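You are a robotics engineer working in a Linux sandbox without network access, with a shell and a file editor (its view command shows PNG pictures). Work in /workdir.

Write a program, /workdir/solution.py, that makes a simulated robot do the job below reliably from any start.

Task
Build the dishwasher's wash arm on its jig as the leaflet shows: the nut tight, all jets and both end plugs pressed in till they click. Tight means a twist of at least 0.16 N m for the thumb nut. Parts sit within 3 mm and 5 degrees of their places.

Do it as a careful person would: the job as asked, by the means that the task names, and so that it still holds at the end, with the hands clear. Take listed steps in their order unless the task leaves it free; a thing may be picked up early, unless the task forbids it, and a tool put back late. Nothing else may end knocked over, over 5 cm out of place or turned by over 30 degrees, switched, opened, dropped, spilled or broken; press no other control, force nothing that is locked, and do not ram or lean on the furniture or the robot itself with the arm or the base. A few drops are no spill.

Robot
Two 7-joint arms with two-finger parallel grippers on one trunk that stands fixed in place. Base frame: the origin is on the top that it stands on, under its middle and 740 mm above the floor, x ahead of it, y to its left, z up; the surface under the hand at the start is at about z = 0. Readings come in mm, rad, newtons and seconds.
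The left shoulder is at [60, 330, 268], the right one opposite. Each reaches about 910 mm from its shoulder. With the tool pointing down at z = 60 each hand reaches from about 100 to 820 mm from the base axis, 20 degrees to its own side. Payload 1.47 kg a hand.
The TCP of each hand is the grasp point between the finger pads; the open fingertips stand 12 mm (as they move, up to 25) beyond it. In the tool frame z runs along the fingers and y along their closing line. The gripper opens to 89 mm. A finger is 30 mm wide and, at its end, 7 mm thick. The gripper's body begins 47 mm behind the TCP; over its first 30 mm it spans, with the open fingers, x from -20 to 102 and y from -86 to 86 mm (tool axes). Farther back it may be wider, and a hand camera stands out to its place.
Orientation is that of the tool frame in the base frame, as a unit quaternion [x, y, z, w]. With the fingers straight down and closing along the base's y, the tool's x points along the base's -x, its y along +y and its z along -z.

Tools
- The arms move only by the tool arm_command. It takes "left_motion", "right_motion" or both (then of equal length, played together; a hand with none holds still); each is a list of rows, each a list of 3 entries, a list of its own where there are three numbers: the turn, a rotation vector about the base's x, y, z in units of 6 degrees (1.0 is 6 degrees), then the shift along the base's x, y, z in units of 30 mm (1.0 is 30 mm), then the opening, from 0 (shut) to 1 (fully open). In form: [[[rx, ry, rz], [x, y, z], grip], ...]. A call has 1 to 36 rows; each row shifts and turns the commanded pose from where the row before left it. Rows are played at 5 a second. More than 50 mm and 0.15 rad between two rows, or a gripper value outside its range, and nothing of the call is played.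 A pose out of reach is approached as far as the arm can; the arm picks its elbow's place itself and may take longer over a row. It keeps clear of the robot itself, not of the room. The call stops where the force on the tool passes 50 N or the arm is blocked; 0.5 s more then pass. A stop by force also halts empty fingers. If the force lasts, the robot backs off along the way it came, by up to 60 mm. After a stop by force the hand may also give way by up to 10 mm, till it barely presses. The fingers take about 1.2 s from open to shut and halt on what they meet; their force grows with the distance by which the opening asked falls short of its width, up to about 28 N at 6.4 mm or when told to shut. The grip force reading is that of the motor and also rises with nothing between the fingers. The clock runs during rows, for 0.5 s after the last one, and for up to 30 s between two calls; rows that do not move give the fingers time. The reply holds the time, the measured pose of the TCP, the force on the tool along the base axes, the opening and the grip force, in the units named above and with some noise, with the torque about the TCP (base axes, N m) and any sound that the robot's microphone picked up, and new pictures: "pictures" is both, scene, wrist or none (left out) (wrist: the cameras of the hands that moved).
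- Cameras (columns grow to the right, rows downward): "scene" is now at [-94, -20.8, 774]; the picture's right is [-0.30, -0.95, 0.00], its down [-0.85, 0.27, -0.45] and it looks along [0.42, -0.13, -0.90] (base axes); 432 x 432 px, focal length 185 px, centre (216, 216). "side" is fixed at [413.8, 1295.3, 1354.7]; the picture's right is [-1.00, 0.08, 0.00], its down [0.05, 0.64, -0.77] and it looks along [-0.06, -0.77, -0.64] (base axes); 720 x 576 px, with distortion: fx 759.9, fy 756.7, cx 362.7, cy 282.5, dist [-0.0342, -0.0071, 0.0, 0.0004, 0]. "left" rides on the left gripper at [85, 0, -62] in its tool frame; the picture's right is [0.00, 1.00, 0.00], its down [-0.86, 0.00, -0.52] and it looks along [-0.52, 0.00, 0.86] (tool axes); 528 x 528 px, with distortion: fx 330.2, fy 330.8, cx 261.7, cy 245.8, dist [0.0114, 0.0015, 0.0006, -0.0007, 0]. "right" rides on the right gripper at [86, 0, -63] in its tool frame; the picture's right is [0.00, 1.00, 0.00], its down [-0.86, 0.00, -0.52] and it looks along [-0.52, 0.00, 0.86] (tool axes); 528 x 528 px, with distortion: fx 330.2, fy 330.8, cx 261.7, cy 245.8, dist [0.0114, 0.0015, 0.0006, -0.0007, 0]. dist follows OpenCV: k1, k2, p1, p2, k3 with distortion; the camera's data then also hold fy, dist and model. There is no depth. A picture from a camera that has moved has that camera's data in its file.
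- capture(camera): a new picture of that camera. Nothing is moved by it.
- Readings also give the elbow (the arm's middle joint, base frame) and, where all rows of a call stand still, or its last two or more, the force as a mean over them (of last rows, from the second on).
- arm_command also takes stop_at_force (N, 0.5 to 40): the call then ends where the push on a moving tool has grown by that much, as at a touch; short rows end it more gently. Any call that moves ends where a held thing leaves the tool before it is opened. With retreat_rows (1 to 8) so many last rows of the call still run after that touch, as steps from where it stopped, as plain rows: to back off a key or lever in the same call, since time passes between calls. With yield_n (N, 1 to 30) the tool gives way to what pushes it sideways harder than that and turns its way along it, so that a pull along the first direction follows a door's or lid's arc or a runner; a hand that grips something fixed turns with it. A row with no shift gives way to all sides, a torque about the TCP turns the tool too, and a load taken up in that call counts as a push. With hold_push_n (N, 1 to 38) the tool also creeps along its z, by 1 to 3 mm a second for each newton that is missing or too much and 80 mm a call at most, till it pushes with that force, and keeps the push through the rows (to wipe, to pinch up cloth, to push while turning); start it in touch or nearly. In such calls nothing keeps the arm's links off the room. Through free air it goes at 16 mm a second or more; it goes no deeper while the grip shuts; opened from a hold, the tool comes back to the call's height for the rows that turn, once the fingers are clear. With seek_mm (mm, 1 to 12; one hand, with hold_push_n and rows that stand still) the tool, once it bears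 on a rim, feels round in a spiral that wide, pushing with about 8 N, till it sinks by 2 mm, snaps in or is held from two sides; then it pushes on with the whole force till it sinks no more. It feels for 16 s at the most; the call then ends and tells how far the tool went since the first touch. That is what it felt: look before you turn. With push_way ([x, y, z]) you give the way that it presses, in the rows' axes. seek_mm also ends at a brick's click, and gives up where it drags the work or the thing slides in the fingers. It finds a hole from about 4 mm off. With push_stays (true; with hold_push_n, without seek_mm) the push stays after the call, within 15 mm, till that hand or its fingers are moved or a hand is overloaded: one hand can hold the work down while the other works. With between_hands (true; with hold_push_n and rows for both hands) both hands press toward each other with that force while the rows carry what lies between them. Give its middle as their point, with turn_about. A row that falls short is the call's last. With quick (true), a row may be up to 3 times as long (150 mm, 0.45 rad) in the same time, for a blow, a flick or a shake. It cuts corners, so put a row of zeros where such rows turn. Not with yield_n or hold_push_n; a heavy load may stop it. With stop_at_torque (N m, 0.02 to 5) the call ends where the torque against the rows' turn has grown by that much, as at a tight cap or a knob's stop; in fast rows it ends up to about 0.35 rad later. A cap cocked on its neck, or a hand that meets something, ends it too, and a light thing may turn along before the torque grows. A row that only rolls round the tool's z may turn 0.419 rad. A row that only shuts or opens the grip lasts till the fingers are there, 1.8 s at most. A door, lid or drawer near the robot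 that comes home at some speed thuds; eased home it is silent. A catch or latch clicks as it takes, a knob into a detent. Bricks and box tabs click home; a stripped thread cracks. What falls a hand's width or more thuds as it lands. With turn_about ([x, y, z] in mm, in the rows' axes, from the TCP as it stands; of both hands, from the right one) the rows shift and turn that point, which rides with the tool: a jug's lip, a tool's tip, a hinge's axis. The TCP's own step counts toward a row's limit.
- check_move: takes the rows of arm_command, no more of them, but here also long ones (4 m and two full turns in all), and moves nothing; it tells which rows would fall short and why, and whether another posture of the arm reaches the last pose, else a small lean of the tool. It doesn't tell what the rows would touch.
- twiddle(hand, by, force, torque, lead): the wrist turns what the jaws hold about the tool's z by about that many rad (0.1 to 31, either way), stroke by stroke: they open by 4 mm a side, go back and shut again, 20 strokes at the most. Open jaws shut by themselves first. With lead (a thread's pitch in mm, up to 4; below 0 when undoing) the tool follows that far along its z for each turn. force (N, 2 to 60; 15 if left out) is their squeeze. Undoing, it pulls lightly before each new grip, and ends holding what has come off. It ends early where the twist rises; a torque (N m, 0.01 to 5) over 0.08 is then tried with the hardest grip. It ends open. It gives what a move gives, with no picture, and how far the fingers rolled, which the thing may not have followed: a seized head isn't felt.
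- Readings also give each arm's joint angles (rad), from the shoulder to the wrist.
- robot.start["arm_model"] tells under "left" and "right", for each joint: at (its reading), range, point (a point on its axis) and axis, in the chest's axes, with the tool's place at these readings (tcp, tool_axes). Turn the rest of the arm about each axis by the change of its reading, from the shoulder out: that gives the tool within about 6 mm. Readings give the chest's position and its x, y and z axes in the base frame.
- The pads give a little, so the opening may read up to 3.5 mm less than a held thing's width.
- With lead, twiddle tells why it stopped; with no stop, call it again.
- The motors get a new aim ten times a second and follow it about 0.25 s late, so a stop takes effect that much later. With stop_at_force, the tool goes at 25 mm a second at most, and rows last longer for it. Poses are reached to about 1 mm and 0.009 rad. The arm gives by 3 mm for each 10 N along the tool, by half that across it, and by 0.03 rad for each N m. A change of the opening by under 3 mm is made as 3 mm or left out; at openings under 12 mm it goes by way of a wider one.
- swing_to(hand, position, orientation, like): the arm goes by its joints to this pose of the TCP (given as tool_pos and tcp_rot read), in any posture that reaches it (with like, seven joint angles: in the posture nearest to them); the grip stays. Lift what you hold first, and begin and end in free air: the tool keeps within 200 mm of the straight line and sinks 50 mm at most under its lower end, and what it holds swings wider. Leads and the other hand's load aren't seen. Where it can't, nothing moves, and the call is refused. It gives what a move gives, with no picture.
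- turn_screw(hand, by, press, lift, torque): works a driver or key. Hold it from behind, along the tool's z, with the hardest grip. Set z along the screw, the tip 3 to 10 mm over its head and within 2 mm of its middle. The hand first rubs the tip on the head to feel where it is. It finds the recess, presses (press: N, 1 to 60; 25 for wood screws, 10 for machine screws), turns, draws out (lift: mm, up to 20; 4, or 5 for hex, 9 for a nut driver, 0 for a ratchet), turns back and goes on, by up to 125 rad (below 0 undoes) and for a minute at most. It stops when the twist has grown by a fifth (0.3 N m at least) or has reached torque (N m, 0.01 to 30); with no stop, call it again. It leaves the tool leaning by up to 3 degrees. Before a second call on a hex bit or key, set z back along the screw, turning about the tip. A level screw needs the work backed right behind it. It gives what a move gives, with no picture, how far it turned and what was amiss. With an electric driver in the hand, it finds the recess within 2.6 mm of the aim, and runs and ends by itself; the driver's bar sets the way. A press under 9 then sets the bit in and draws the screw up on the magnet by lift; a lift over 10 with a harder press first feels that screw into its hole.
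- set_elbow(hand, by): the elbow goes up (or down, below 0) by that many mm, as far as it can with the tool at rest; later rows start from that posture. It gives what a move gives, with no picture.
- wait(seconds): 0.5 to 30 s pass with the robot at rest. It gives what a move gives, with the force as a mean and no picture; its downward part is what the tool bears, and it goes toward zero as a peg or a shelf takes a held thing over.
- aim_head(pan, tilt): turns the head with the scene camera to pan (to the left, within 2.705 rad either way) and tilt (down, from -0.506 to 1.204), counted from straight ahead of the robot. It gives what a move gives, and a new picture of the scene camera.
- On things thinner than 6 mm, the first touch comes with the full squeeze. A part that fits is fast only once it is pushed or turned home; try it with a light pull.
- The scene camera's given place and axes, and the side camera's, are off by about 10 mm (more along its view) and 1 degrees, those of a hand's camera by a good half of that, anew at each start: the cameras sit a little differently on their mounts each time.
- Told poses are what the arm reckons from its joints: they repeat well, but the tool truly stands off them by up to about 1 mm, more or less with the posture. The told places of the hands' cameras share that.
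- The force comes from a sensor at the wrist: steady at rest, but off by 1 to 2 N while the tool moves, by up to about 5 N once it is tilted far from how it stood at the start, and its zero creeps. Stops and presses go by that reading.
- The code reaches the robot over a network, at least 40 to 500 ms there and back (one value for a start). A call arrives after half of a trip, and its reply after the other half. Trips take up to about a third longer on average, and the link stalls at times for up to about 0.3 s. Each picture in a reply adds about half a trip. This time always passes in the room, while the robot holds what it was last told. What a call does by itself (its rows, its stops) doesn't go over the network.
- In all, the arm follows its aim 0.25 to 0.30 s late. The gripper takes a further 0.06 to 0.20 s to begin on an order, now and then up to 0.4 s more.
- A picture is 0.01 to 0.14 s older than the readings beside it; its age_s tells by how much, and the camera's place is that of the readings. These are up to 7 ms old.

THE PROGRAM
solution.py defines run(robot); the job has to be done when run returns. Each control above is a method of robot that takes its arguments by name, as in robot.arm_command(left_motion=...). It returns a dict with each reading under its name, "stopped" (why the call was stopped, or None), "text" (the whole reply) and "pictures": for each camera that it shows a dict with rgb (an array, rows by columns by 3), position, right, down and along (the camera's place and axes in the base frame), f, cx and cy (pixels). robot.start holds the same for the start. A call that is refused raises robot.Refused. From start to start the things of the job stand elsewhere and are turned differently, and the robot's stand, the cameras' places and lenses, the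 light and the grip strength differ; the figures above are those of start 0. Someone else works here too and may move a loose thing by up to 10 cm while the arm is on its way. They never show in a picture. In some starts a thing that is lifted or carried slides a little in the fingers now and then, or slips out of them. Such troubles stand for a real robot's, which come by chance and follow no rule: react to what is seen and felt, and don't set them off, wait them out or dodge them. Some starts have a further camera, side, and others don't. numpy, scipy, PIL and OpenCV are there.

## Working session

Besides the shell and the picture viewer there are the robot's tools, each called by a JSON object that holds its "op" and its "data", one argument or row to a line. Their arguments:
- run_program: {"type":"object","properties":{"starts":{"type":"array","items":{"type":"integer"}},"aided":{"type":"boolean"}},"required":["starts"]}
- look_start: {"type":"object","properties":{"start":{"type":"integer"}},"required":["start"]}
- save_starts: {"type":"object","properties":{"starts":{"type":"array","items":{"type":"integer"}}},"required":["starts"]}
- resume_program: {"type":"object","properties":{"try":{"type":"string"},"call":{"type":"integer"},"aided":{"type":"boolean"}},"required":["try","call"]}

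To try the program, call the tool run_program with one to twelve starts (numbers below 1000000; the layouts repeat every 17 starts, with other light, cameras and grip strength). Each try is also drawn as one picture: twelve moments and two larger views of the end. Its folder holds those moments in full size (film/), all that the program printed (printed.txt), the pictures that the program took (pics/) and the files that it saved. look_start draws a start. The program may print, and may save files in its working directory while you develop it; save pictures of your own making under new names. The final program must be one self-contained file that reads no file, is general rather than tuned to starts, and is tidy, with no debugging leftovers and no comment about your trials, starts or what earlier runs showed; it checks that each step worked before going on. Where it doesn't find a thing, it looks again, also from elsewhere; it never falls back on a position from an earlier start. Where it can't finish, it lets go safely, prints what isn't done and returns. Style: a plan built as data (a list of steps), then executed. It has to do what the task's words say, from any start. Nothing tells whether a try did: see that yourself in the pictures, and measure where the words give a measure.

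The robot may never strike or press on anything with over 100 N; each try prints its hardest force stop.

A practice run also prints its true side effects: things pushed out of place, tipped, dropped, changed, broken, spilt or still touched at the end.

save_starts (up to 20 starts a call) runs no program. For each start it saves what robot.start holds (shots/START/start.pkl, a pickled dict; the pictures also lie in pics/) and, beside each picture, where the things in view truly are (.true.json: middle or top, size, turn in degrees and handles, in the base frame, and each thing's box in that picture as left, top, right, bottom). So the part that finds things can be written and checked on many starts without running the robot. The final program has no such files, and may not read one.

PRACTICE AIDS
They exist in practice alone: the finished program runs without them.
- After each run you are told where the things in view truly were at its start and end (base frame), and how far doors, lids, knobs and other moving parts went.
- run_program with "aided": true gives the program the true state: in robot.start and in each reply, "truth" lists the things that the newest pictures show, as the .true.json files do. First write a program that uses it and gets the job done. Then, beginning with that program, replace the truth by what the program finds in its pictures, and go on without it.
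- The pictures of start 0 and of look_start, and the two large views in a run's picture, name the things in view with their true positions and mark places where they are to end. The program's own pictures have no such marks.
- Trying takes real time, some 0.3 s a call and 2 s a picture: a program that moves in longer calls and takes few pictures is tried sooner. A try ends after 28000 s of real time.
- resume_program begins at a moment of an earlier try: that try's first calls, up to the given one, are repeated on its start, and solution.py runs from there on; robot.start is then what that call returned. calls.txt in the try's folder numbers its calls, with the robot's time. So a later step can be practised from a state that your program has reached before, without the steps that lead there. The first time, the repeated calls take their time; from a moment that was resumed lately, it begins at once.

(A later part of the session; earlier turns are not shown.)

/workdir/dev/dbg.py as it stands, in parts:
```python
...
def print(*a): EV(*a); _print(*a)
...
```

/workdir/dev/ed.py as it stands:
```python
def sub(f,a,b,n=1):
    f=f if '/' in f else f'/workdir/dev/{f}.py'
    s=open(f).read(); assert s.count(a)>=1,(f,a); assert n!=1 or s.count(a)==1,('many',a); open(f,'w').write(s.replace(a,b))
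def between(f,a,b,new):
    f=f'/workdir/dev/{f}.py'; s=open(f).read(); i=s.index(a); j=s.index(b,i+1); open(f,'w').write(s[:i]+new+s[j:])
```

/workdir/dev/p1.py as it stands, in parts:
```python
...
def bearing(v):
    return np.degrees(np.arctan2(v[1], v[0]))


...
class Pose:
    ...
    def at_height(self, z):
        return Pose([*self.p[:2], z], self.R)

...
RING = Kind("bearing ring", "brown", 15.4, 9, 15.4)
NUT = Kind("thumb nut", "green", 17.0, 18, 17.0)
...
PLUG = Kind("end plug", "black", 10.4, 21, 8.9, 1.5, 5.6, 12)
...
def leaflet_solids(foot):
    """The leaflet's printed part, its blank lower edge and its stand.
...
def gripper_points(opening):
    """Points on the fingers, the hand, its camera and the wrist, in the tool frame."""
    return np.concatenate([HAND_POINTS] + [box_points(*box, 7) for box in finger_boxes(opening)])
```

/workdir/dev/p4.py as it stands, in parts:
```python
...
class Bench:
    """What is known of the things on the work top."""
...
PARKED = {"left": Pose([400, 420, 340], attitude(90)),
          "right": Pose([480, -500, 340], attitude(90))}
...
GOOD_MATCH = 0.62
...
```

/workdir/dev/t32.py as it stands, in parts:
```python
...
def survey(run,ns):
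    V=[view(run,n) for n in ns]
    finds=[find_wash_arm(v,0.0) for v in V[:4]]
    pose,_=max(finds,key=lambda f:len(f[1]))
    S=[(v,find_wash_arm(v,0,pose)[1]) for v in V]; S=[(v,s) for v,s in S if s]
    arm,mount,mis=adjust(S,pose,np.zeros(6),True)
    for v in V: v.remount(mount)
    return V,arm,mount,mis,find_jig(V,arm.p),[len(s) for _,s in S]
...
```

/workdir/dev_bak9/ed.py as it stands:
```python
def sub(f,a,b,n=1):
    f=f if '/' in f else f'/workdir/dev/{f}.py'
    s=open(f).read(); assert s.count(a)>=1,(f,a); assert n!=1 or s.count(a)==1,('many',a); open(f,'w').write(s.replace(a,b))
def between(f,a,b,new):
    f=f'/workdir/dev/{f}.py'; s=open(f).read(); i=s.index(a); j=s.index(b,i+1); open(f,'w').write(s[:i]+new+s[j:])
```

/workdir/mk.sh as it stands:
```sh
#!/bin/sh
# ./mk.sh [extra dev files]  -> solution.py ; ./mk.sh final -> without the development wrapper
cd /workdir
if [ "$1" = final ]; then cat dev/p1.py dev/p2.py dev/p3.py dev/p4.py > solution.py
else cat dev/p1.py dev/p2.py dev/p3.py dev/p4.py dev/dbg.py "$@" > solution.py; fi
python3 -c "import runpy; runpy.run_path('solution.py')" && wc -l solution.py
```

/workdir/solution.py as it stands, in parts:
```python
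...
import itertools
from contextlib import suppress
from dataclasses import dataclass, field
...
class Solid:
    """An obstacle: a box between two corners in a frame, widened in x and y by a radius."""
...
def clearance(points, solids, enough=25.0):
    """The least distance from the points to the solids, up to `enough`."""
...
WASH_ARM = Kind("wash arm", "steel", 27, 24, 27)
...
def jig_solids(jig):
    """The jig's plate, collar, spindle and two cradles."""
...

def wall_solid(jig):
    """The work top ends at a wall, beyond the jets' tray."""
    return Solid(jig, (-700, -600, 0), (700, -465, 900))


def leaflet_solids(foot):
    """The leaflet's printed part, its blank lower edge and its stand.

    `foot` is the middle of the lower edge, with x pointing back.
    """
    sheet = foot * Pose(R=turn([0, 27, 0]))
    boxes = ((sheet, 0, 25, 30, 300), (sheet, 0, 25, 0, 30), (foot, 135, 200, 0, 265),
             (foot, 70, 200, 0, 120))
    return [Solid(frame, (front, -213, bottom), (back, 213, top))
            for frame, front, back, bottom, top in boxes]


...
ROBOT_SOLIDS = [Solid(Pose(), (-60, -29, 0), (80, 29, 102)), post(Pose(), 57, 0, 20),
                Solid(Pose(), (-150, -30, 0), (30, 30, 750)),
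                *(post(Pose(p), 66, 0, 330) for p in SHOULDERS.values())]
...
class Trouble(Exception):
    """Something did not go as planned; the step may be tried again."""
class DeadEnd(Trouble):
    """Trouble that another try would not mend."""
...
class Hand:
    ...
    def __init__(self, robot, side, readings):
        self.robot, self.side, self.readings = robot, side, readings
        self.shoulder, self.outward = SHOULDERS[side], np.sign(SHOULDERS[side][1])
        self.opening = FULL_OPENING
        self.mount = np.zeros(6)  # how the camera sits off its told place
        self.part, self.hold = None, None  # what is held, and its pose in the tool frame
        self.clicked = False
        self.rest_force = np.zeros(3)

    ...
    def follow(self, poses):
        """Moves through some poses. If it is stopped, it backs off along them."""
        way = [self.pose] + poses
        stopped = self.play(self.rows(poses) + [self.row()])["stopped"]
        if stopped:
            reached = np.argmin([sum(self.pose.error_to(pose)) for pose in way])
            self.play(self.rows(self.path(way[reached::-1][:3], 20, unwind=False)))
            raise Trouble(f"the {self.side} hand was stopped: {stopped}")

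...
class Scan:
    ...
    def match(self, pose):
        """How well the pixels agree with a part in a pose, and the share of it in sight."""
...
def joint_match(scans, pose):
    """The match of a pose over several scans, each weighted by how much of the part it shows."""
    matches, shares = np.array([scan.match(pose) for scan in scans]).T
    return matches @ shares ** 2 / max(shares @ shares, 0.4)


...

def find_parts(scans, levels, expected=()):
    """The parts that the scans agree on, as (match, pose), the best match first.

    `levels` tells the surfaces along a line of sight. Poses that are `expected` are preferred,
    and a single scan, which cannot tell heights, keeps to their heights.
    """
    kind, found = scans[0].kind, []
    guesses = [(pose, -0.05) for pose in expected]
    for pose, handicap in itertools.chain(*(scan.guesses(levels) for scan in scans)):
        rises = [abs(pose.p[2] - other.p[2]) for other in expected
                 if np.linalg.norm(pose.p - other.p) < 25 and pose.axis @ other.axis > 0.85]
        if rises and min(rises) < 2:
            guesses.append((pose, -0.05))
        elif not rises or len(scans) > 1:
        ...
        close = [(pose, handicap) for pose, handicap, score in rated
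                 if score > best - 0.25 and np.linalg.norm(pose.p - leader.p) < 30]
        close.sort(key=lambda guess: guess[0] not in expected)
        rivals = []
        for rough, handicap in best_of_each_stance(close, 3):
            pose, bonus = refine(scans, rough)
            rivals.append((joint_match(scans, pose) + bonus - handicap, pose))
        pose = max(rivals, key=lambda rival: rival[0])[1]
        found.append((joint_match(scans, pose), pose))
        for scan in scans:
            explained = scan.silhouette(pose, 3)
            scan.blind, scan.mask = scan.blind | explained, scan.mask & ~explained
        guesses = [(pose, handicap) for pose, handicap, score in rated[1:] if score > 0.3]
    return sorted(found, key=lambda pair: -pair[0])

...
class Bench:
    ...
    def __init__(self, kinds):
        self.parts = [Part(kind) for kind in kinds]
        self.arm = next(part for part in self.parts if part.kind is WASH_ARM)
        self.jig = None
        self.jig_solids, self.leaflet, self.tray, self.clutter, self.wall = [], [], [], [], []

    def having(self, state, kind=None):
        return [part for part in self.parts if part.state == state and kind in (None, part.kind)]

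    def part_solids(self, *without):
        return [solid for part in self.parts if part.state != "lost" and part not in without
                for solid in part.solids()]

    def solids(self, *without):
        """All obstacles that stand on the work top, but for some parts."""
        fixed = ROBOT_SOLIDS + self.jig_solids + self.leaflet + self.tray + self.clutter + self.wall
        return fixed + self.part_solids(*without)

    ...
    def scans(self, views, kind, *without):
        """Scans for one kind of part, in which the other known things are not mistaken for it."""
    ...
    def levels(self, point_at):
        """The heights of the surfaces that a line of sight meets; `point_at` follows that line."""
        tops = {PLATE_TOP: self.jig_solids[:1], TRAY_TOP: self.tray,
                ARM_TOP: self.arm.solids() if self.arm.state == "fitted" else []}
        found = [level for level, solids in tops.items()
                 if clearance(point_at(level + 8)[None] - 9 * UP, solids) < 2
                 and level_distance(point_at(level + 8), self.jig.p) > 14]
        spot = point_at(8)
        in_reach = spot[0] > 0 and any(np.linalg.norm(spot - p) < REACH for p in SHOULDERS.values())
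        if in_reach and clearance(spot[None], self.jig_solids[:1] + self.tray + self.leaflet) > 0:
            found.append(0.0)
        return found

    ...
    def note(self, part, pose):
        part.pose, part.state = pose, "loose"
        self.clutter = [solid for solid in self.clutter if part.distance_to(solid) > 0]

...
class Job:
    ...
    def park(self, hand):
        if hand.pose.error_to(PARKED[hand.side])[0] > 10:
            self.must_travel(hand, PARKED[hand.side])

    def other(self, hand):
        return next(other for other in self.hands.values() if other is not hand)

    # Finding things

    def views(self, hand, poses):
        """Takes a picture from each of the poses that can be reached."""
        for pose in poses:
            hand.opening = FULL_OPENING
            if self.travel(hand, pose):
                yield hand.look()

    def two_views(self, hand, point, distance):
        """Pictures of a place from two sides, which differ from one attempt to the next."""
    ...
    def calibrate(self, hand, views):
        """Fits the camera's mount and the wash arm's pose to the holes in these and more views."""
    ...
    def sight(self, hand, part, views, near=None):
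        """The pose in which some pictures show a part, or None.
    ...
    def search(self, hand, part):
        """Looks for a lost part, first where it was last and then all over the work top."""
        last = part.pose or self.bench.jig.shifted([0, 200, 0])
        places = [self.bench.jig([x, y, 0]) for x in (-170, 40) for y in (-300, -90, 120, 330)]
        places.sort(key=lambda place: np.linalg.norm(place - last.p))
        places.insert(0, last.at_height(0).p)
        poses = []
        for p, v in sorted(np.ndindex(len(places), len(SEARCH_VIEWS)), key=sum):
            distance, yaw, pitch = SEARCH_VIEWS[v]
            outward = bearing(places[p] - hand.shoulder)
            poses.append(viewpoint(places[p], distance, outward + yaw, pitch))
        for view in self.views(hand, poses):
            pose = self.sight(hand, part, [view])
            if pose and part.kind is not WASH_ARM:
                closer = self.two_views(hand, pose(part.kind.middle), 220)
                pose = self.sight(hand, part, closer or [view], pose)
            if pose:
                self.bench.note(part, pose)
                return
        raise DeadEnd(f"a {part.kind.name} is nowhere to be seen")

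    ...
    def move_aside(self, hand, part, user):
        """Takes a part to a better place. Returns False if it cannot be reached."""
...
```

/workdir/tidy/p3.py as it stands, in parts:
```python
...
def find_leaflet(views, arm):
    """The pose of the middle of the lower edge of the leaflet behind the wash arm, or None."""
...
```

```bash
cd /workdir && sed -n 471,921p dev/p4.py
```

```text
    def check_place(self, hand, part):
        """Corrects a part's pose from a picture. Returns its motion from the pose expected.

        An upset part that rests aslant may seem to lie otherwise from here. If it has been
        measured anew since the last try and is still there, that measurement stands.
        """
        expected = part.pose
        pose = self.sight(hand, part, [hand.look()], expected)
        if pose is None or pose.stance != expected.stance or abs(pose.p[2] - expected.p[2]) > 3:
            still_there = pose and level_distance(pose(part.kind.middle), part.middle) < 8
            if still_there and part.upset and len(part.tried_grasps) > 1:
                return Pose()
            part.state = "lost"
            raise Trouble(f"the {part.kind.name} is not where it was")
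        self.bench.note(part, pose)
        if part.kind is not WASH_ARM:
            part.pose = Pose(pose.p, turn_onto(expected.axis, pose.axis) @ expected.R)
        return part.pose * expected.inverse()

    # Handling parts

    def choose_grasp(self, hand, part, grasps):
        """The best of the grasps that the hand has a way to, or None."""
        refused = []
        for grasp in rank_grasps(hand, part, grasps, self.bench.solids(part)):
            if len(refused) < 25 and all(grasp.tool.error_to(other)[1] > 10 for other in refused):
                hand.opening = grasp.opening
                poses = self.route(hand, grasp.hover)
                if poses and hand.can_follow(poses + [grasp.tool]):
                    return grasp
                refused.append(grasp.tool)
        return None

    def grip(self, hand, part, grasps):
        """Closes the fingers on a part. Returns False if none of the grasps can be reached."""
        grasp = self.choose_grasp(hand, part, grasps)
        if grasp is None:
            return False
        part.tried_grasps.append(grasp.tool)
        self.must_travel(hand, grasp.hover)
        tool = grasp.tool if part.askew else self.check_place(hand, part) * grasp.tool
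        distance, swing = tool.error_to(grasp.tool)
        grasp.tool, change = tool, max(distance / 5, swing / 7)
        has_room = change <= 1 or any(rank_grasps(hand, part, [grasp], self.bench.solids(part)))
        if change > 3 or not has_room:
            raise Trouble(f"the {part.kind.name} has moved")
        hand.go(tool.shifted(-28 * tool.axis), within=0.8)
        blocked = hand.feel(tool.p - hand.pose.p, 6) and hand.pose.error_to(tool)[0] > 3
        if not blocked:
            hand.jaws(0)
        if blocked or not grasp.widths[0] - 3 < hand.width < grasp.widths[1] + 3:
            part.state = "lost"
            hand.jaws(grasp.opening)
            hand.go(grasp.hover)
            raise Trouble(f"the fingers missed the {part.kind.name}")
        part.tried_grasps.clear()
        hand.part, hand.hold = part, Pose(hand.pose.p, tool.R).inverse() * part.pose
        hand.hold.p[1] -= hand.hold(part.kind.middle)[1]
        return True

    def lift(self, hand):
        """Raises the held part for carrying. One that is on the jig is first tried lightly."""
        bottom = hand.part.pose(hand.part.points())[:, 2].min()
        on_jig = hand.part.middle[2] > COLLAR_TOP
        if on_jig and hand.feel(6 * UP, 10, 2):
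            part = self.release(hand)
            part.state = "lost"
            raise Trouble(f"the {part.kind.name} does not come away")
        self.draw_back(hand, SPINDLE_TOP + 12 if on_jig else max(CARRY_HEIGHT, bottom + 30))

    def release(self, hand):
        """Opens the fingers and draws back. Returns the part that was held."""
        part = hand.part_with("loose")
        hand.jaws(hand.width + 12)
        self.draw_back(hand, max(part.middle[2] + 45, 70))
        return part

    def set_down(self, hand, spot, R):
        """Puts the held part on the work top with the tool at R. Returns whether it could."""
        middle, lowest = R @ hand.hold(hand.part.kind.middle), (hand.body() @ R.T)[:, 2].min()
        goal = Pose([*(spot - middle)[:2], -lowest], R)
        if awkwardness(hand, goal) > 40 or not self.travel(hand, goal.shifted(25 * UP)):
            return False
        hand.feel(-29 * UP, 3, 3)
        part = self.release(hand)
        part.pose = part.pose.shifted(-part.pose(part.points())[:, 2].min() * UP)
        part.state = "lost" if part.askew else "loose"
        return True

    def put_aside(self, hand, user):
        """Puts the held part where the hand `user` can go on with it, or else in an open place."""
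        part, held = hand.part, hand.pose * hand.hold
        solids = self.bench.solids(part) + self.bench.assembly()
        spots = [s for s in self.bench.free_spots(hand) if level_distance(s, part.middle) > 30]

        def swings(spot):
            if part.kind is WASH_ARM:
                along = wrap(2 * (bearing(self.bench.jig.R[:, 1]) - bearing(held.R[:, 1]))) / 2
                return along, along + 180, along - 20, along + 20
            if part.pose.lying:
                outward = bearing(spot - user.shoulder) - bearing(held.axis)
                return sorted((wrap(outward + twist) for twist in (95, 265, 0)), key=abs)
            return 0, 90, -90

        def handy(spot, swing):
            trial = Part(part.kind, Pose(spot, turn(swing * UP) @ held.R))
            trial.pose.p += spot - trial.middle
            trial.pose.p[2] -= trial.pose(part.points())[:, 2].min()
            grasp = next(rank_grasps(user, trial, useful_grasps(trial), solids), None)
            return grasp and awkwardness(user, grasp.tool) < 40

        places = [(spot, swing) for spot in spots for swing in swings(spot)]
        handy_places = itertools.islice((place for place in places if handy(*place)), 40)
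        for spot, swing in itertools.chain(handy_places, places):
            if self.set_down(hand, spot, turn(swing * UP) @ hand.pose.R):
                return
        raise Trouble(f"there is no place to put the {part.kind.name}")

    def move_aside(self, hand, part, user):
        """Takes a part to a better place. Returns False if it cannot be reached."""
        grasps = wash_arm_grasps(part) if part.kind is WASH_ARM else fetching_grasps(part)
        if not self.grip(hand, part, grasps):
            return False
        self.lift(hand)
        self.put_aside(hand, user)
        return True

    def turn_over(self, hand):
        """Gives the held part a quarter turn and puts it down. The wash arm is only tipped."""
        self.lift(hand)
        self.draw_back(hand, 70)
        R, face = attitude(angles(hand.pose.R)[0], TURN_TO), hand.pose.R @ hand.hold.axis
        if hand.part.kind is WASH_ARM:
            R = turn_onto(face, unit(face + 1.2 * UP)) @ hand.pose.R
        places = itertools.product(self.bench.free_spots(hand)[:60], (0, 45, -45, 90, -90, 180))
        if not any(self.set_down(hand, spot, turn(swing * UP) @ R) for spot, swing in places):
            raise Trouble(f"there is no room to turn the {hand.part.kind.name} over")

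    def take(self, hand, kind):
        """Picks up a part of one kind for fitting, having righted or freed it if need be."""
        def urgency(part):
            distance = np.linalg.norm(part.pose.p - self.bench.jig.p)
            return not part.upset, round(part.pose.p[2] / 5), distance

        for _ in range(8):
            self.locate_all(hand, kind)
            parts = sorted(self.bench.having("loose", kind), key=urgency)
            for part in parts:
                if self.grip(hand, part, useful_grasps(part)):
                    if not part.upset:
                        self.lift(hand)
                        return
                    self.turn_over(hand)
                    break
                if (part.upset or part is parts[-1]) and self.move_aside(hand, part, hand):
                    break
            else:
                self.free_up(hand, parts[0])
        raise Trouble(f"no {kind.name} could be picked up")

    def free_up(self, hand, part):
        """Moves a neighbour out of a part's way, or has the other hand bring the part."""
        for neighbour in self.bench.having("loose"):
            is_near = 0 < np.linalg.norm(neighbour.middle - part.middle) < 45
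            if is_near and self.move_aside(hand, neighbour, hand):
                return
        helper = self.other(hand)
        self.park(hand)
        if not helper.mount.any():
            self.calibrate(helper, [])
        brought = self.move_aside(helper, part, hand)
        self.park(helper)
        if not brought:
            part.state, part.tried_grasps = "lost", []
            raise Trouble(f"the {part.kind.name} is out of reach")

    def tool_for(self, hand, seat, swings):
        """The best tool pose that puts the held part on a seat, turned by one of the swings."""
        body, solids = gripper_points(hand.width + 12), self.bench.solids(hand.part)

        def cost(tool):
            return (awkwardness(hand, tool) - 5 * clearance(tool(body), solids, 8)
                    + abs(wrap(angles(tool.R)[0] - 90)) / 15)

        tools = [seat * Pose(R=turn(swing * UP)) * hand.hold.inverse() for swing in swings]
        return min(tools, key=cost)

    def onto_spindle(self, hand, seat, rest):
        """Lowers the held part over the spindle until it is `rest` above its seat."""
        tool = self.tool_for(hand, seat, range(0, 360, 180 if hand.part.kind is WASH_ARM else 15))
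        above = tool.shifted((SPINDLE_TOP + 9 - seat.p[2]) * UP)
        self.must_travel(hand, above.shifted(4 * UP))
        hand.go(above, within=0.6)
        for radius in (3, 4, 6, None):
            hand.feel((tool.p[2] + rest - 5 - hand.pose.p[2]) * UP, 4, 3)
            gap = hand.pose.p[2] - tool.p[2] - rest
            if gap < 1.5 or (gap < 5 and radius != 3):
                return
            if radius:
                hand.seek(-UP, 8, radius)
        hand.go(above)
        raise Trouble(f"the {hand.part.kind.name} did not go onto the spindle")

    def insert(self, hand, seat):
        """Dabs the held part's stem round its hole until it enters, presses it in and lets go.

        Returns whether it clicked.
        """
        kind, way = hand.part.kind, -seat.axis
        if kind is PLUG:
            R = attitude(bearing(way) + (0 if hand.hold.axis[0] > 0 else 180))
            tool = Pose(seat.p - R @ hand.hold.p, R)
        else:
            tool = self.tool_for(hand, seat, range(0, 360, 15))
        clear = tool.shifted(-(kind.stem + (28 if kind is PLUG else 13)) * way)
        self.must_travel(hand, clear)
        width, rim = hand.width, kind.stem - 4
        for across, along in PROBES:
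            aim = tool.shifted(across * tool.R[:, 1] + along * np.cross(way, tool.R[:, 1]))
            hand.go(aim.shifted(-(rim + 9) * way), within=0.6)
            hand.feel(aim.p - 2 * way - hand.pose.p, 5, 2)
            gap = hand.press(aim, way, rim)
            stray = np.linalg.norm(np.cross(hand.pose.p - aim.p, way))
            if hand.clicked or (gap < rim and stray < 4):
                self.release(hand).pose = seat
                return hand.clicked
            hand.shift(-(max(rim - gap, 0) + 6) * way)
            if gap < rim or abs(hand.width - width) > 1.5 or abs(width - 2 * kind.radius) > 1.5:
                break
            rim = max(rim, gap - 4)
        hand.go(clear)
        raise Trouble(f"the {kind.name} did not go into its hole")

    def press_with_fingertips(self, hand, part, seat):
        """Presses a part that is in its hole.

        Returns whether it clicked, or has stood firm in its seat under several full presses.
        """
        way, sideways = -seat.axis, part.kind is PLUG
        R = attitude(bearing(way) if sideways else 90)
        contact = [-15, 0, fingertip(0) - 8] if sideways else [0, 0, fingertip(0)]
        tool = Pose(seat(part.kind.height * UP) - R @ contact, R)
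        hand.jaws(0)
        self.must_travel(hand, tool.shifted(-25 * way))
        touched = hand.feel(tool.p + 4 * way - hand.pose.p, 5, 3)
        if touched and hand.press(tool, way) < 1.5:
            part.pressed_home += 1
        hand.go(tool.shifted(-25 * way))
        return hand.clicked or part.pressed_home >= 3

    def recover(self, hand):
        """Brings a hand back to empty and clear after some trouble."""
        if hand.part:
            self.lift(hand)
            self.put_aside(hand, hand)
        hand.jaws(max(hand.width, 40))
        self.draw_back(hand, 110)

    # The steps of the plan

    def unfold(self, _):
        """Draws the hands in level from the sides of the room, then raises them."""
        for hand in self.hands.values():
            x, y, z = hand.pose.p
            hand.go(Pose([max(x, 330), np.clip(y, -500, 500), z], hand.pose.R))
            hand.go(hand.pose.at_height(max(z, 340)))

    def survey(self, hand):
        """Finds the wash arm, the leaflet, the jig and the small parts that lie about."""
        bench, views, pose, leaflet = self.bench, [], None, None
        for poses in (OVERVIEW, MORE_OVERVIEW):
            if not (pose and leaflet):
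                views += self.views(hand, poses)
                finds = [find_wash_arm(view, 0.0) for view in views]
                pose, _ = max(finds, key=lambda find: len(find[1]), default=(None, {}))
                leaflet = pose and find_leaflet(views, pose)
        if not (pose and leaflet):
            raise Trouble("the wash arm or its leaflet is not to be seen")
        bench.note(bench.arm, pose)
        bench.leaflet = leaflet_solids(leaflet)
        views = self.calibrate(hand, views)
        bench.leaflet = leaflet_solids(find_leaflet(views, pose) or leaflet)
        jig = find_jig(views, bench.arm.pose.p)
        if jig is None:
            raise Trouble("the jig is not to be seen")
        bench.jig = jig.at_height(0)
        bench.jig_solids, bench.wall = jig_solids(bench.jig), [wall_solid(bench.jig)]
        for kind in (RING, NUT, PLUG):
            found = find_parts(bench.scans(views, kind), bench.levels)
            for part, (match, pose) in zip(bench.having("lost", kind), found):
                if match > GOOD_MATCH + 0.1:
                    bench.note(part, pose)
        bench.note_clutter(views)

    def clear_way(self, hand):
        """Moves the parts that could not be picked up once the wash arm is on the jig."""
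        for kind in (RING, NUT, PLUG):
            self.locate_all(hand, kind)
        for part in self.bench.having("loose"):
            user = self.other(hand) if part.kind is PLUG else hand
            solids = self.bench.solids(part) + self.bench.assembly()
            if part.kind in (RING, NUT, PLUG) and not part.upset:
                if not next(rank_grasps(user, part, fitting_grasps(part), solids), None):
                    self.move_aside(hand, part, user)

    def stack(self, hand, kind, level):
        """Puts a ring or the wash arm onto the spindle."""
        seat = self.bench.jig.shifted(level * UP)
        self.locate_all(hand, kind)
        part = next((p for p in self.bench.having("loose", kind) if p.is_at(seat, 4.5, 2)), None)
        if part is None:
            self.take(hand, kind)
            self.onto_spindle(hand, seat, 0)
            part = self.release(hand)
            part.pose = Pose(seat.p, part.pose.R if kind is WASH_ARM else seat.R)
            self.draw_back(hand, level + 75)
            self.check_place(hand, part)
            if not part.is_at(seat, 2.5, 2):
                part.state = "lost"
                raise Trouble(f"the {kind.name} does not sit in its place")
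        part.state = "fitted"
        self.bench.note_spindle(part)

    def screw_on(self, hand, kind, level):
        """Starts the nut on the thread and turns it until it is tight."""
        seat = self.bench.jig.shifted(level * UP)
        self.locate_all(hand, kind)
        nut, = self.bench.having("loose", kind)
        if not nut.is_at(seat, 4, 10):
            self.take(hand, kind)
            self.onto_spindle(hand, seat, 8.5)
        elif not self.grip(hand, nut, fitting_grasps(nut)):
            raise Trouble("the nut on the spindle cannot be reached")
        hand.part_with("loose")
        tight = any(hand.order("twiddle", hand=hand.side, by=31, force=20, torque=NUT_TWIST,
                               lead=NUT_PITCH)["stopped"] for _ in range(4))
        tight = tight and "torque asked" in hand.readings["stopped"]
        hand.opening, nut.pose = hand.width, seat
        self.draw_back(hand, level + 75)
        self.check_place(hand, nut)
        if not (tight and nut.is_at(seat, 2.5, 2)):
            nut.state = "lost"
            raise Trouble("the nut is not tight")
        nut.state = "fitted"

    def measure_wash_arm(self, hand):
        """Calibrates on the mounted wash arm; views over its two halves pin down its direction."""
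        aims = [hole_pose(self.bench.arm.pose, y).p + [0, 15, 0] for y in (-115, 115)]
        self.calibrate(hand, list(self.views(hand, [viewpoint(aim, 205, 90, 0) for aim in aims])))

    def find_jets(self, hand):
        """Finds the jets and the tray that they stand in, beyond an end of the jig."""
        bench, jets = self.bench, []
        for offset in ((0, -290), (0, -400), (-150, -250), (150, -330), (0, 290)):
            views = self.two_views(hand, bench.jig([*offset, TRAY_TOP]), 250)
            for kind in JETS if views else ():
                found = find_parts(bench.scans(views, kind), lambda _: [TRAY_TOP])
                for part, (match, pose) in zip(bench.having("lost", kind), found):
                    if match > GOOD_MATCH:
                        bench.note(part, pose)
                        jets.append(part)
            if jets:
                bench.note_tray(jets)
                return
        raise Trouble("the jets are not to be seen")

    def press_in(self, hand, kind, y):
        """Presses a jet into a hole on top of the wash arm, or a plug into one of its ends."""
        seat = self.bench.seat(kind, y)
        self.locate_all(hand, kind)
        part = next((p for p in self.bench.having("loose", kind) if p.is_at(seat, 5, 8.5)), None)
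        clicked = False
        if part is None:
            self.take(hand, kind)
            part = hand.part
            clicked = self.insert(hand, seat)
        if not clicked and not self.press_with_fingertips(hand, part, seat):
            part.state = "lost"
            raise Trouble(f"the {kind.name} did not click in")
        part.pose, part.state = seat, "fitted"

    # Carrying out the plan

    def perform(self, step):
        """Carries out a step, trying again after trouble. Returns whether it is done."""
        hand = self.hands[step.side]
        for self.attempt in range(step.tries):
            try:
                if self.attempt:
                    self.recover(hand)
                if step.action is not Job.unfold:
                    self.park(self.other(hand))
                step.action(self, hand, *step.details)
                return True
            except MISHAPS as trouble:
                print(f"{step.name}: {trouble}")
                if isinstance(trouble, DeadEnd):
                    break
        return False

    def finish(self):
        """Puts down whatever is held and takes the hands clear."""
        for hand in self.hands.values():
            with suppress(*MISHAPS):
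                if hand.part:
                    self.recover(hand)
            with suppress(*MISHAPS):
                if hand.part:
                    hand.feel(-hand.pose.p[2] * UP)
                    self.release(hand)
                self.park(hand)


@dataclass
class Step:
    """An action of the job for one hand. The details of a fitting begin with the kind of part."""
    name: str
    side: str
    action: object
    details: tuple = ()
    tries: int = 15


PLAN = [
    Step("raise the hands", "left", Job.unfold, tries=2),
    Step("look over the work top", "left", Job.survey, tries=3),
    Step("clear the way for the wash arm", "left", Job.clear_way),
    Step("lower ring", "left", Job.stack, (RING, COLLAR_TOP)),
    Step("wash arm", "left", Job.stack, (WASH_ARM, ARM_SEAT)),
    Step("upper ring", "left", Job.stack, (RING, ARM_TOP)),
    Step("thumb nut", "left", Job.screw_on, (NUT, NUT_SEAT)),
    Step("measure the wash arm's holes", "right", Job.measure_wash_arm, tries=3),
    Step("find the jets", "right", Job.find_jets, tries=2),
    *(Step(f"blue jet at {y} mm", "right", Job.press_in, (BLUE_JET, y))
      for y in (112, 77, 42, -42, -77, -112)),
    *(Step(f"orange jet at {y} mm", "right", Job.press_in, (ORANGE_JET, y))
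      for y in (152, -152)),
    *(Step(f"end plug at {y:.0f} mm", "right", Job.press_in, (PLUG, y))
      for y in (ARM_END, -ARM_END)),
]


def run(robot):
    job = Job(robot, [step.details[0] for step in PLAN if step.details])
    left_over = list(itertools.dropwhile(job.perform, PLAN))
    job.finish()
    if left_over:
        print("Not done: " + ", ".join(step.name for step in left_over))
    else:
        print("The wash arm is built.")
```

```bash
cd /workdir && cat dev/t36.py && echo ---- && cat dev/t32.py && echo ---- && cat dev/ends.py && echo ---- && cat dev/lint.py && ls; ls runs 2>/dev/null | tail -5; ls -d */ 
```

```text
__name__='x'
exec(open('/workdir/dev/t32.py').read())
from multiprocessing import Pool
def one(d):
    run=d.split('/')[-1]
    ns=[int(p.split('/')[-1][:3]) for p in sorted(glob.glob(d+'/pics/*_left.png'))][1:10]
    V,arm,mount,mis,jig,cnt=survey(run,ns)
    b=Bench([RING,WASH_ARM,RING,NUT,PLUG,PLUG]); b.note(b.arm,arm.at_height(0)); b.leaflet=leaflet_solids(find_leaflet(V,arm)); b.jig=jig.at_height(0); b.jig_solids=jig_solids(b.jig)
    out=[]
    for kind in (RING,NUT,PLUG):
        F=find_parts(b.scans(V,kind),b.levels); S=b.scans(V,kind)
        L=[(round(float(m),2),sum(a>0.55 and s>0.5 for a,s in (sc.match(p) for sc in S)),p.p[:2].round().astype(int).tolist()) for m,p in F]
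        out.append((kind.name,len(b.having('lost',kind)),L))
        for part,(m,p) in zip(b.having('lost',kind),F):
            if m>GOOD_MATCH+0.1: b.note(part,p)
    return run,out
import __main__; __main__.one=one; one.__module__='__main__'
with Pool(2) as P: R=P.map(one,sorted(glob.glob('/workdir/runs/03[0-3]_start*')))
from collections import Counter
C=Counter()
for run,out in R:
    for name,n,L in out:
        for m,k,p in L[:n]: C[name,int(k)]+=1
        if len(L)!=n or min(k for _,k,_ in L)<2 or min(m for m,_,_ in L)<0.73: print(run,name,[(m,int(k),p) for m,k,p in L])
print(sorted(C.items()))
----
exec(open('/workdir/dev/off.py').read())
import json
def view(run,n,width=88.8,mount=np.zeros(6),side='left'):
    p=f'/workdir/runs/{run}/pics/{n:03d}_{side}'
    c=json.load(open(p+'.json')); c['rgb']=cv2.imread(p+'.png')[:,:,::-1].copy()
    cam=Pose(c['position'],np.array([c[k] for k in ('right','down','along')]).T)
    inT=Pose([85,0,-62],np.array([[0,1,0],unit([-0.86,0,-0.52]),unit([-0.52,0,0.86])]).T)
    v=View(c,cam*inT.inverse(),width,mount); v.rgb=c['rgb']; return v
def survey(run,ns):
    V=[view(run,n) for n in ns]
    finds=[find_wash_arm(v,0.0) for v in V[:4]]
    pose,_=max(finds,key=lambda f:len(f[1]))
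    S=[(v,find_wash_arm(v,0,pose)[1]) for v in V]; S=[(v,s) for v,s in S if s]
    arm,mount,mis=adjust(S,pose,np.zeros(6),True)
    for v in V: v.remount(mount)
    return V,arm,mount,mis,find_jig(V,arm.p),[len(s) for _,s in S]
if __name__=='__main__':
    run='031_start96'
    V,arm,mount,mis,jig,cnt=survey(run,[9,12,17,20,25,30,34,39,42])
    print(arm.p,mount,mis,cnt,'jig',jig.p,bearing(jig.R[:,0]))
    b=Bench([RING,WASH_ARM]); b.jig=jig.at_height(0); b.jig_solids=jig_solids(b.jig); b.note(b.arm,arm)
    part=b.parts[0]; seat=b.jig.shifted(30*UP); b.note(part,seat); tiles=[]
    for ns,w in (([69],42),([75],88.8),([78,83],88.8)):
        vs=[view(run,n,w,mount) for n in ns]; sc=b.scans(vs,RING,part); m0=sc[0].mask.copy()
        F=find_parts(sc,b.levels,[seat]); print(ns,[(round(m,2),p.p,p.axis) for m,p in F])
        tiles.append(crop(vs[0],seat.p,[m0,sc[0].silhouette(F[0][1])]))
    cv2.imwrite('v/a.png',np.hstack(tiles))
----
import sys,glob,cv2,numpy as np
run=sys.argv[1]; tiles=[]
for d in sorted(glob.glob(f'runs/{run}_start*'),key=lambda d:int(d.split('start')[1])):
    im=cv2.imread(sorted(glob.glob(d+'/film/*.png'))[-1]); f=im.astype(int)
    g=(f[...,1]-np.maximum(f[...,0],f[...,2])>14).astype(np.uint8); g[:, :250]=0; g[:130]=0; g[260:]=0; g[:,420:]=0
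    n,l,st,c=cv2.connectedComponentsWithStats(g); big=[k for k in range(1,n) if st[k,4]>=6]
    x,y=(c[max(big,key=lambda k:c[k][1])] if big else (320,200)); x,y=int(x),int(y)
    t=cv2.resize(im[y-32:y+32,x-64:x+64],None,fx=4,fy=4,interpolation=cv2.INTER_CUBIC)
    t=(255*(t/255.)**0.75).astype(np.uint8); cv2.putText(t,d.split('_')[-1],(4,16),0,0.6,(0,0,255),2); tiles.append(t)
while len(tiles)%3: tiles.append(tiles[0]*0)
cv2.imwrite('v/a.png',np.vstack([np.hstack(tiles[i:i+3]) for i in range(0,len(tiles),3)]))
----
import ast,re,collections,symtable,builtins
s=open('/workdir/solution.py').read(); t=ast.parse(s); top=symtable.symtable(s,'s','exec')
G={x.get_name() for x in top.get_symbols() if x.is_assigned() or x.is_imported() or x.is_namespace()}|set(dir(builtins))
def walk(tb):
    for x in tb.get_symbols():
        if x.is_global() and x.is_referenced() and x.get_name() not in G: print('undefined',x.get_name(),tb.get_name())
    for c in tb.get_children(): walk(c)
walk(top)
names=collections.Counter(re.findall(r'[A-Za-z_]\w*',s)); defs=set()
for n in ast.walk(t):
    if isinstance(n,(ast.FunctionDef,ast.ClassDef)): defs.add(n.name)
    elif isinstance(n,ast.Name) and isinstance(n.ctx,ast.Store): defs.add(n.id)
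    elif isinstance(n,ast.alias): defs.add(n.asname or n.name)
    elif isinstance(n,ast.Attribute) and isinstance(n.ctx,ast.Store): defs.add(n.attr)
print('unused',[d for d in defs if names[d]<2])
print('attrs',sorted({n.attr for n in ast.walk(t) if isinstance(n,ast.Attribute) and isinstance(n.value,ast.Name) and n.value.id in('self','hand','part','bench','view','scan','kind','grasp','job','Job')}-defs))
print('long',[i+1 for i,l in enumerate(s.split('\n')) if len(l)>100 or l!=l.rstrip()])
dev
dev_bak7
dev_bak8
dev_bak9
drops.sh
final_v1.py
final_v2.py
lc.sh
lg.sh
mk.sh
mont.py
old
pics
pv.py
pv2.py
runs
shots
solution.py
start0
summ.py
tidy
v
033_start118
033_start119
033_start120
033_start121
033_start122
dev/
dev_bak7/
dev_bak8/
dev_bak9/
old/
pics/
runs/
shots/
start0/
tidy/
v/
```

```bash
cd /workdir && rm -rf dev_bak10 && cp -r dev dev_bak10 && python3 - <<'EOF'
exec(open('/workdir/dev/ed.py').read())
between('p1','def wall_solid(jig):','def leaflet_solids',
'''def wall_solids(jig):
    """The work top ends at two walls: one beyond the jets' tray, one behind the leaflet."""
    return [Solid(jig, (-700, -600, 0), (700, -465, 900)),
            Solid(jig, (350, -700, 0), (500, 900, 900))]


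''')
sub('p1','from contextlib import suppress','from contextlib import contextmanager, suppress')
sub('p4','self.jig_solids, self.leaflet, self.tray, self.clutter, self.wall = [], [], [], [], []',
         'self.jig_solids, self.leaflet, self.tray, self.clutter, self.walls = [], [], [], [], []')
sub('p4','''        fixed = ROBOT_SOLIDS + self.jig_solids + self.leaflet + self.tray + self.clutter + self.wall
        return fixed + self.part_solids(*without)''',
'''        fixed = ROBOT_SOLIDS + self.walls + self.jig_solids + self.leaflet + self.tray
        return fixed + self.clutter + self.part_solids(*without)''')
sub('p4','''        if in_reach and clearance(spot[None], self.jig_solids[:1] + self.tray + self.leaflet) > 0:
            found.append(0.0)
''','''        is_open = clearance(spot[None], self.jig_solids[:1] + self.tray + self.leaflet) > 0
        if in_reach and is_open and clearance(spot[None], self.walls) > 24:
            found.append(0.0)
''')
sub('p4','bench.jig_solids, bench.wall = jig_solids(bench.jig), [wall_solid(bench.jig)]',
         'bench.jig_solids, bench.walls = jig_solids(bench.jig), wall_solids(bench.jig)')
sub('p4','found = find_parts(bench.scans(views, kind), bench.levels)\n','found = find_parts(bench.scans(views, kind), bench.levels, witnesses=2)\n')
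sub('p3','''def find_parts(scans, levels, expected=()):
    """The parts that the scans agree on, as (match, pose), the best match first.

    `levels` tells the surfaces along a line of sight. Poses that are `expected` are preferred,
    and a single scan, which cannot tell heights, keeps to their heights.
    """''','''def find_parts(scans, levels, expected=(), witnesses=0):
    """The parts that the scans agree on, as (match, pose), the best match first.

    `levels` tells the surfaces along a line of sight. Poses that are `expected` are preferred,
    and a single scan, which cannot tell heights, keeps to their heights. A part must show
    plainly in as many scans as `witnesses` asks.
    """''')
sub('p3','''        found.append((joint_match(scans, pose), pose))
''','''        if sum(min(scan.match(pose)) > 0.55 for scan in scans) >= witnesses:
            found.append((joint_match(scans, pose), pose))
''')
sub('p4','''        """Looks for a lost part, first where it was last and then all over the work top."""
''','''        """Looks for a lost part, first where it was last and then all over the work top.

        Returns whether it is found. A small part counts only once it is seen from close by.
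        """
''')
between('p4','''                pose = self.sight(hand, part, closer or [view], pose)''','    def check_place',
'''                pose = closer and self.sight(hand, part, closer, pose)
            if pose:
                self.bench.note(part, pose)
                return True
        return False

    def locate_all(self, hand, kind):
        """Finds the lost parts of one kind, if need be with the other hand."""
        for part in self.bench.having("lost", kind):
            if not self.search(hand, part) and kind is not WASH_ARM:
                with self.stand_in(hand) as helper:
                    self.search(helper, part)
            if part.state == "lost":
                raise DeadEnd(f"a {kind.name} is nowhere to be seen")

''')
sub('p4','''        helper = self.other(hand)
        self.park(hand)
        if not helper.mount.any():
            self.calibrate(helper, [])
        brought = self.move_aside(helper, part, hand)
        self.park(helper)
''','''        with self.stand_in(hand) as helper:
            brought = self.move_aside(helper, part, hand)
''')
sub('p4','''        return next(other for other in self.hands.values() if other is not hand)
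''','''        return next(other for other in self.hands.values() if other is not hand)

    @contextmanager
    def stand_in(self, hand):
        """Lets the other hand take a hand's place at the bench for a while."""
        helper = self.other(hand)
        self.park(hand)
        if not helper.mount.any():
            self.calibrate(helper, [])
        yield helper
        self.park(helper)
''')
sub('p2','''        """Moves through some poses. If it is stopped, it backs off along them."""''',
'''        """Moves through some poses. Once stopped it backs off; the third time it gives up."""''')
sub('p2','''            raise Trouble(f"the {self.side} hand was stopped: {stopped}")''',
'''            self.bumps += 1
            trouble = Trouble if self.bumps < 3 else DeadEnd
            raise trouble(f"the {self.side} hand was stopped: {stopped}")''')
sub('p2','''        self.clicked = False
        self.rest_force''','''        self.clicked, self.bumps = False, 0
        self.rest_force''')
EOF
./mk.sh final && python3 dev/lint.py && diff final_v2.py solution.py; cat dev/off.py
```

```text
2044 solution.py
unused ['__mul__', '__call__', 'run']
attrs []
long []
8c8
< from contextlib import suppress
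---
> from contextlib import contextmanager, suppress
289,291c289,292
< def wall_solid(jig):
<     """The work top ends at a wall, beyond the jets' tray."""
<     return Solid(jig, (-700, -600, 0), (700, -465, 900))
---
> def wall_solids(jig):
>     """The work top ends at two walls: one beyond the jets' tray, one behind the leaflet."""
>     return [Solid(jig, (-700, -600, 0), (700, -465, 900)),
>             Solid(jig, (350, -700, 0), (500, 900, 900))]
375c376
<         self.clicked = False
---
>         self.clicked, self.bumps = False, 0
500c501
<         """Moves through some poses. If it is stopped, it backs off along them."""
---
>         """Moves through some poses. Once stopped it backs off; the third time it gives up."""
506c507,509
<             raise Trouble(f"the {self.side} hand was stopped: {stopped}")
---
>             self.bumps += 1
>             trouble = Trouble if self.bumps < 3 else DeadEnd
>             raise trouble(f"the {self.side} hand was stopped: {stopped}")
1067c1070
< def find_parts(scans, levels, expected=()):
---
> def find_parts(scans, levels, expected=(), witnesses=0):
1071c1074,1075
<     and a single scan, which cannot tell heights, keeps to their heights.
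---
>     and a single scan, which cannot tell heights, keeps to their heights. A part must show
>     plainly in as many scans as `witnesses` asks.
1097c1101,1102
<         found.append((joint_match(scans, pose), pose))
---
>         if sum(min(scan.match(pose)) > 0.55 for scan in scans) >= witnesses:
>             found.append((joint_match(scans, pose), pose))
1113c1118
<         self.jig_solids, self.leaflet, self.tray, self.clutter, self.wall = [], [], [], [], []
---
>         self.jig_solids, self.leaflet, self.tray, self.clutter, self.walls = [], [], [], [], []
1124,1125c1129,1130
<         fixed = ROBOT_SOLIDS + self.jig_solids + self.leaflet + self.tray + self.clutter + self.wall
<         return fixed + self.part_solids(*without)
---
>         fixed = ROBOT_SOLIDS + self.walls + self.jig_solids + self.leaflet + self.tray
>         return fixed + self.clutter + self.part_solids(*without)
1152c1157,1158
<         if in_reach and clearance(spot[None], self.jig_solids[:1] + self.tray + self.leaflet) > 0:
---
>         is_open = clearance(spot[None], self.jig_solids[:1] + self.tray + self.leaflet) > 0
>         if in_reach and is_open and clearance(spot[None], self.walls) > 24:
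1493a1500,1509
>     @contextmanager
>     def stand_in(self, hand):
>         """Lets the other hand take a hand's place at the bench for a while."""
>         helper = self.other(hand)
>         self.park(hand)
>         if not helper.mount.any():
>             self.calibrate(helper, [])
>         yield helper
>         self.park(helper)
> 
1551c1567,1570
<         """Looks for a lost part, first where it was last and then all over the work top."""
---
>         """Looks for a lost part, first where it was last and then all over the work top.
> 
>         Returns whether it is found. A small part counts only once it is seen from close by.
>         """
1565c1584
<                 pose = self.sight(hand, part, closer or [view], pose)
---
>                 pose = closer and self.sight(hand, part, closer, pose)
1568,1569c1587,1588
<                 return
<         raise DeadEnd(f"a {part.kind.name} is nowhere to be seen")
---
>                 return True
>         return False
1571a1591
>         """Finds the lost parts of one kind, if need be with the other hand."""
1573c1593,1597
<             self.search(hand, part)
---
>             if not self.search(hand, part) and kind is not WASH_ARM:
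>                 with self.stand_in(hand) as helper:
>                     self.search(helper, part)
>             if part.state == "lost":
>                 raise DeadEnd(f"a {kind.name} is nowhere to be seen")
1741,1746c1765,1766
<         helper = self.other(hand)
<         self.park(hand)
<         if not helper.mount.any():
<             self.calibrate(helper, [])
<         brought = self.move_aside(helper, part, hand)
<         self.park(helper)
---
>         with self.stand_in(hand) as helper:
>             brought = self.move_aside(helper, part, hand)
1861c1881
<         bench.jig_solids, bench.wall = jig_solids(bench.jig), [wall_solid(bench.jig)]
---
>         bench.jig_solids, bench.walls = jig_solids(bench.jig), wall_solids(bench.jig)
1863c1883
<             found = find_parts(bench.scans(views, kind), bench.levels)
---
>             found = find_parts(bench.scans(views, kind), bench.levels, witnesses=2)
import sys,pickle,glob,time,os
sys.path.insert(0,'/workdir'); sys.path.insert(0,'/workdir/dev')
for f in ('p1','p2','p3','p4'): exec(compile(open(f'/workdir/dev/{f}.py').read(),f,'exec'))
from mont import mont
np.set_printoptions(precision=2,suppress=True,linewidth=170)
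KINDS={k.name:k for k in (RING,NUT,PLUG,BLUE_JET,ORANGE_JET,WASH_ARM)}
def unplain(o):
    if isinstance(o,tuple) and len(o)==2 and isinstance(o[0],str):
        if o[0]=='Kind': return KINDS[o[1]]
        x=object.__new__(globals()[o[0]]); x.__dict__.update({k:unplain(v) for k,v in o[1].items()})
        if o[0]=='Solid': x.low,x.high=x.hull.min(0),x.hull.max(0)
        if o[0]=='Bench': x.arm=next(p for p in x.parts if p.kind is WASH_ARM)
        return x
    return [unplain(v) for v in o] if isinstance(o,list) else o
def load(run,n=None,mount=None):
    d=pickle.load(open(run if n is None else f'/workdir/runs/{run}/v{n:03d}.pkl','rb')); d['rgb']=cv2.imdecode(d['rgb'],1)
    v=View(d,Pose(d['tool_pos'],Rotation.from_quat(d['tcp_rot']).as_matrix()),d['width'],d['mount'] if mount is None else mount)
    v.rgb=d['rgb']; v.truth=d.get('truth'); v.bench=unplain(d.get('bench')); v.mount=d['mount']; v.side=d['side']; return v
def show(v,masks=(),gamma=0.7):
    im=(255*(v.rgb[:,:,::-1]/255.)**gamma).astype(np.uint8).copy()
    for m,c in zip(masks,[(0,255,255),(0,0,255),(0,255,0),(255,0,255),(255,255,0)]*9):
        cv2.drawContours(im,cv2.findContours(m.astype(np.uint8),cv2.RETR_LIST,cv2.CHAIN_APPROX_NONE)[0],-1,c,1)
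    return im
def crop(v,c,masks=(),r=50,z=4,gamma=0.6):
    x,y=np.clip(np.round(v.project(np.array(c,float))).astype(int),r,527-r)
    im=(255*(v.rgb[y-r:y+r,x-r:x+r,::-1]/255.)**gamma).astype(np.uint8); im=cv2.resize(im,None,fx=z,fy=z,interpolation=cv2.INTER_CUBIC)
    for m,col in zip(masks,[(0,255,255),(0,0,255),(255,0,0),(0,255,0)]):
        m=cv2.resize(m[y-r:y+r,x-r:x+r].astype(np.uint8),None,fx=z,fy=z,interpolation=cv2.INTER_NEAREST)
        cv2.drawContours(im,cv2.findContours(m,cv2.RETR_LIST,cv2.CHAIN_APPROX_NONE)[0],-1,col,1)
    return im
def true_pose(t):
    k=KINDS[t['name']]; c=np.array(t['centre'],float)
    R=turn_onto(UP,-heading(t['yaw']+90)) if k is PLUG else np.eye(3)
    return Pose(c-R@k.middle,R)
```

```bash
cd /workdir && python3 - <<'EOF'
exec(open('/workdir/dev/ed.py').read())
sub('p4','''        Returns whether it is found. A small part counts only once it is seen from close by.
''','''        A small part counts as found only once it is seen again from close by.
''')
sub('p4','''                self.bench.note(part, pose)
                return True
        return False
''','''                self.bench.note(part, pose)
                return
''')
sub('p4','''            if not self.search(hand, part) and kind is not WASH_ARM:
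''','''            self.search(hand, part)
            if part.state == "lost" and kind is not WASH_ARM:
''')
EOF
./mk.sh final && python3 dev/lint.py
cat > dev/t37.py <<'EOF'
__name__='x'
exec(open('/workdir/dev/t32.py').read())
from multiprocessing import Pool
def one(d):
    run=d.split('/')[-1]
    ns=[int(p.split('/')[-1][:3]) for p in sorted(glob.glob(d+'/pics/*_left.png'))][1:10]
    V,arm,mount,mis,jig,cnt=survey(run,ns)
    b=Bench([RING,WASH_ARM,RING,NUT,PLUG,PLUG]); b.note(b.arm,arm.at_height(0)); b.leaflet=leaflet_solids(find_leaflet(V,arm)); b.jig=jig.at_height(0); b.jig_solids=jig_solids(b.jig); b.walls=wall_solids(b.jig)
    out=[]
    for kind in (RING,NUT,PLUG):
        F=find_parts(b.scans(V,kind),b.levels,witnesses=2)
        L=[(round(float(m),2),p.p[:2].round().astype(int).tolist()) for m,p in F]
        out.append((kind.name,len(b.having('lost',kind)),L))
        for part,(m,p) in zip(b.having('lost',kind),F):
            if m>GOOD_MATCH+0.1: b.note(part,p)
    room={s:round(float(clearance(PARKED[s](gripper_points(88.8)),b.walls,300))) for s in PARKED}
    return run,out,room,b.jig.p[:2].round().tolist(),round(bearing(b.jig.R[:,0]))
import __main__; __main__.one=one; one.__module__='__main__'
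with Pool(2) as P: R=P.map(one,sorted(glob.glob('/workdir/runs/03[0-3]_start*')))
for run,out,room,p,yaw in R:
    for name,n,L in out:
        if len(L)!=n or min(m for m,_ in L)<0.73: print(run,name,L)
print(min(r[2]['right'] for r in R),min(r[2]['left'] for r in R),sorted(r[3][0] for r in R),sorted(r[4] for r in R))
EOF
time python3 dev/t37.py
```

```text
2044 solution.py
unused ['run', '__mul__', '__call__']
attrs []
long []
48 192 [329.0, 329.0, 330.0, 330.0, 330.0, 330.0, 330.0, 330.0, 330.0, 330.0, 330.0, 330.0, 330.0, 330.0, 330.0, 331.0, 331.0, 331.0, 379.0, 379.0, 379.0, 379.0, 380.0, 380.0, 380.0, 380.0, 380.0, 380.0, 380.0, 380.0, 380.0, 380.0, 380.0, 380.0, 380.0, 380.0, 380.0, 380.0, 380.0, 380.0, 380.0, 380.0, 380.0, 380.0, 381.0, 381.0, 381.0, 381.0] [-1, -1, 0, 0, 0, 0, 0, 0, 0, 0, 0, 0, 0, 0, 0, 0, 0, 0, 0, 0, 0, 0, 0, 0, 0, 0, 0, 0, 0, 0, 0, 0, 0, 0, 0, 0, 0, 0, 0, 0, 0, 0, 0, 0, 0, 0, 0, 0]
real	2m22.672s
user	4m35.616s
sys	0m2.975s
```

```bash
cd /workdir && cp solution.py final_v3.py && md5sum solution.py
```

```text
fddda36181ea19e55c8fb787d72c5031  solution.py
```

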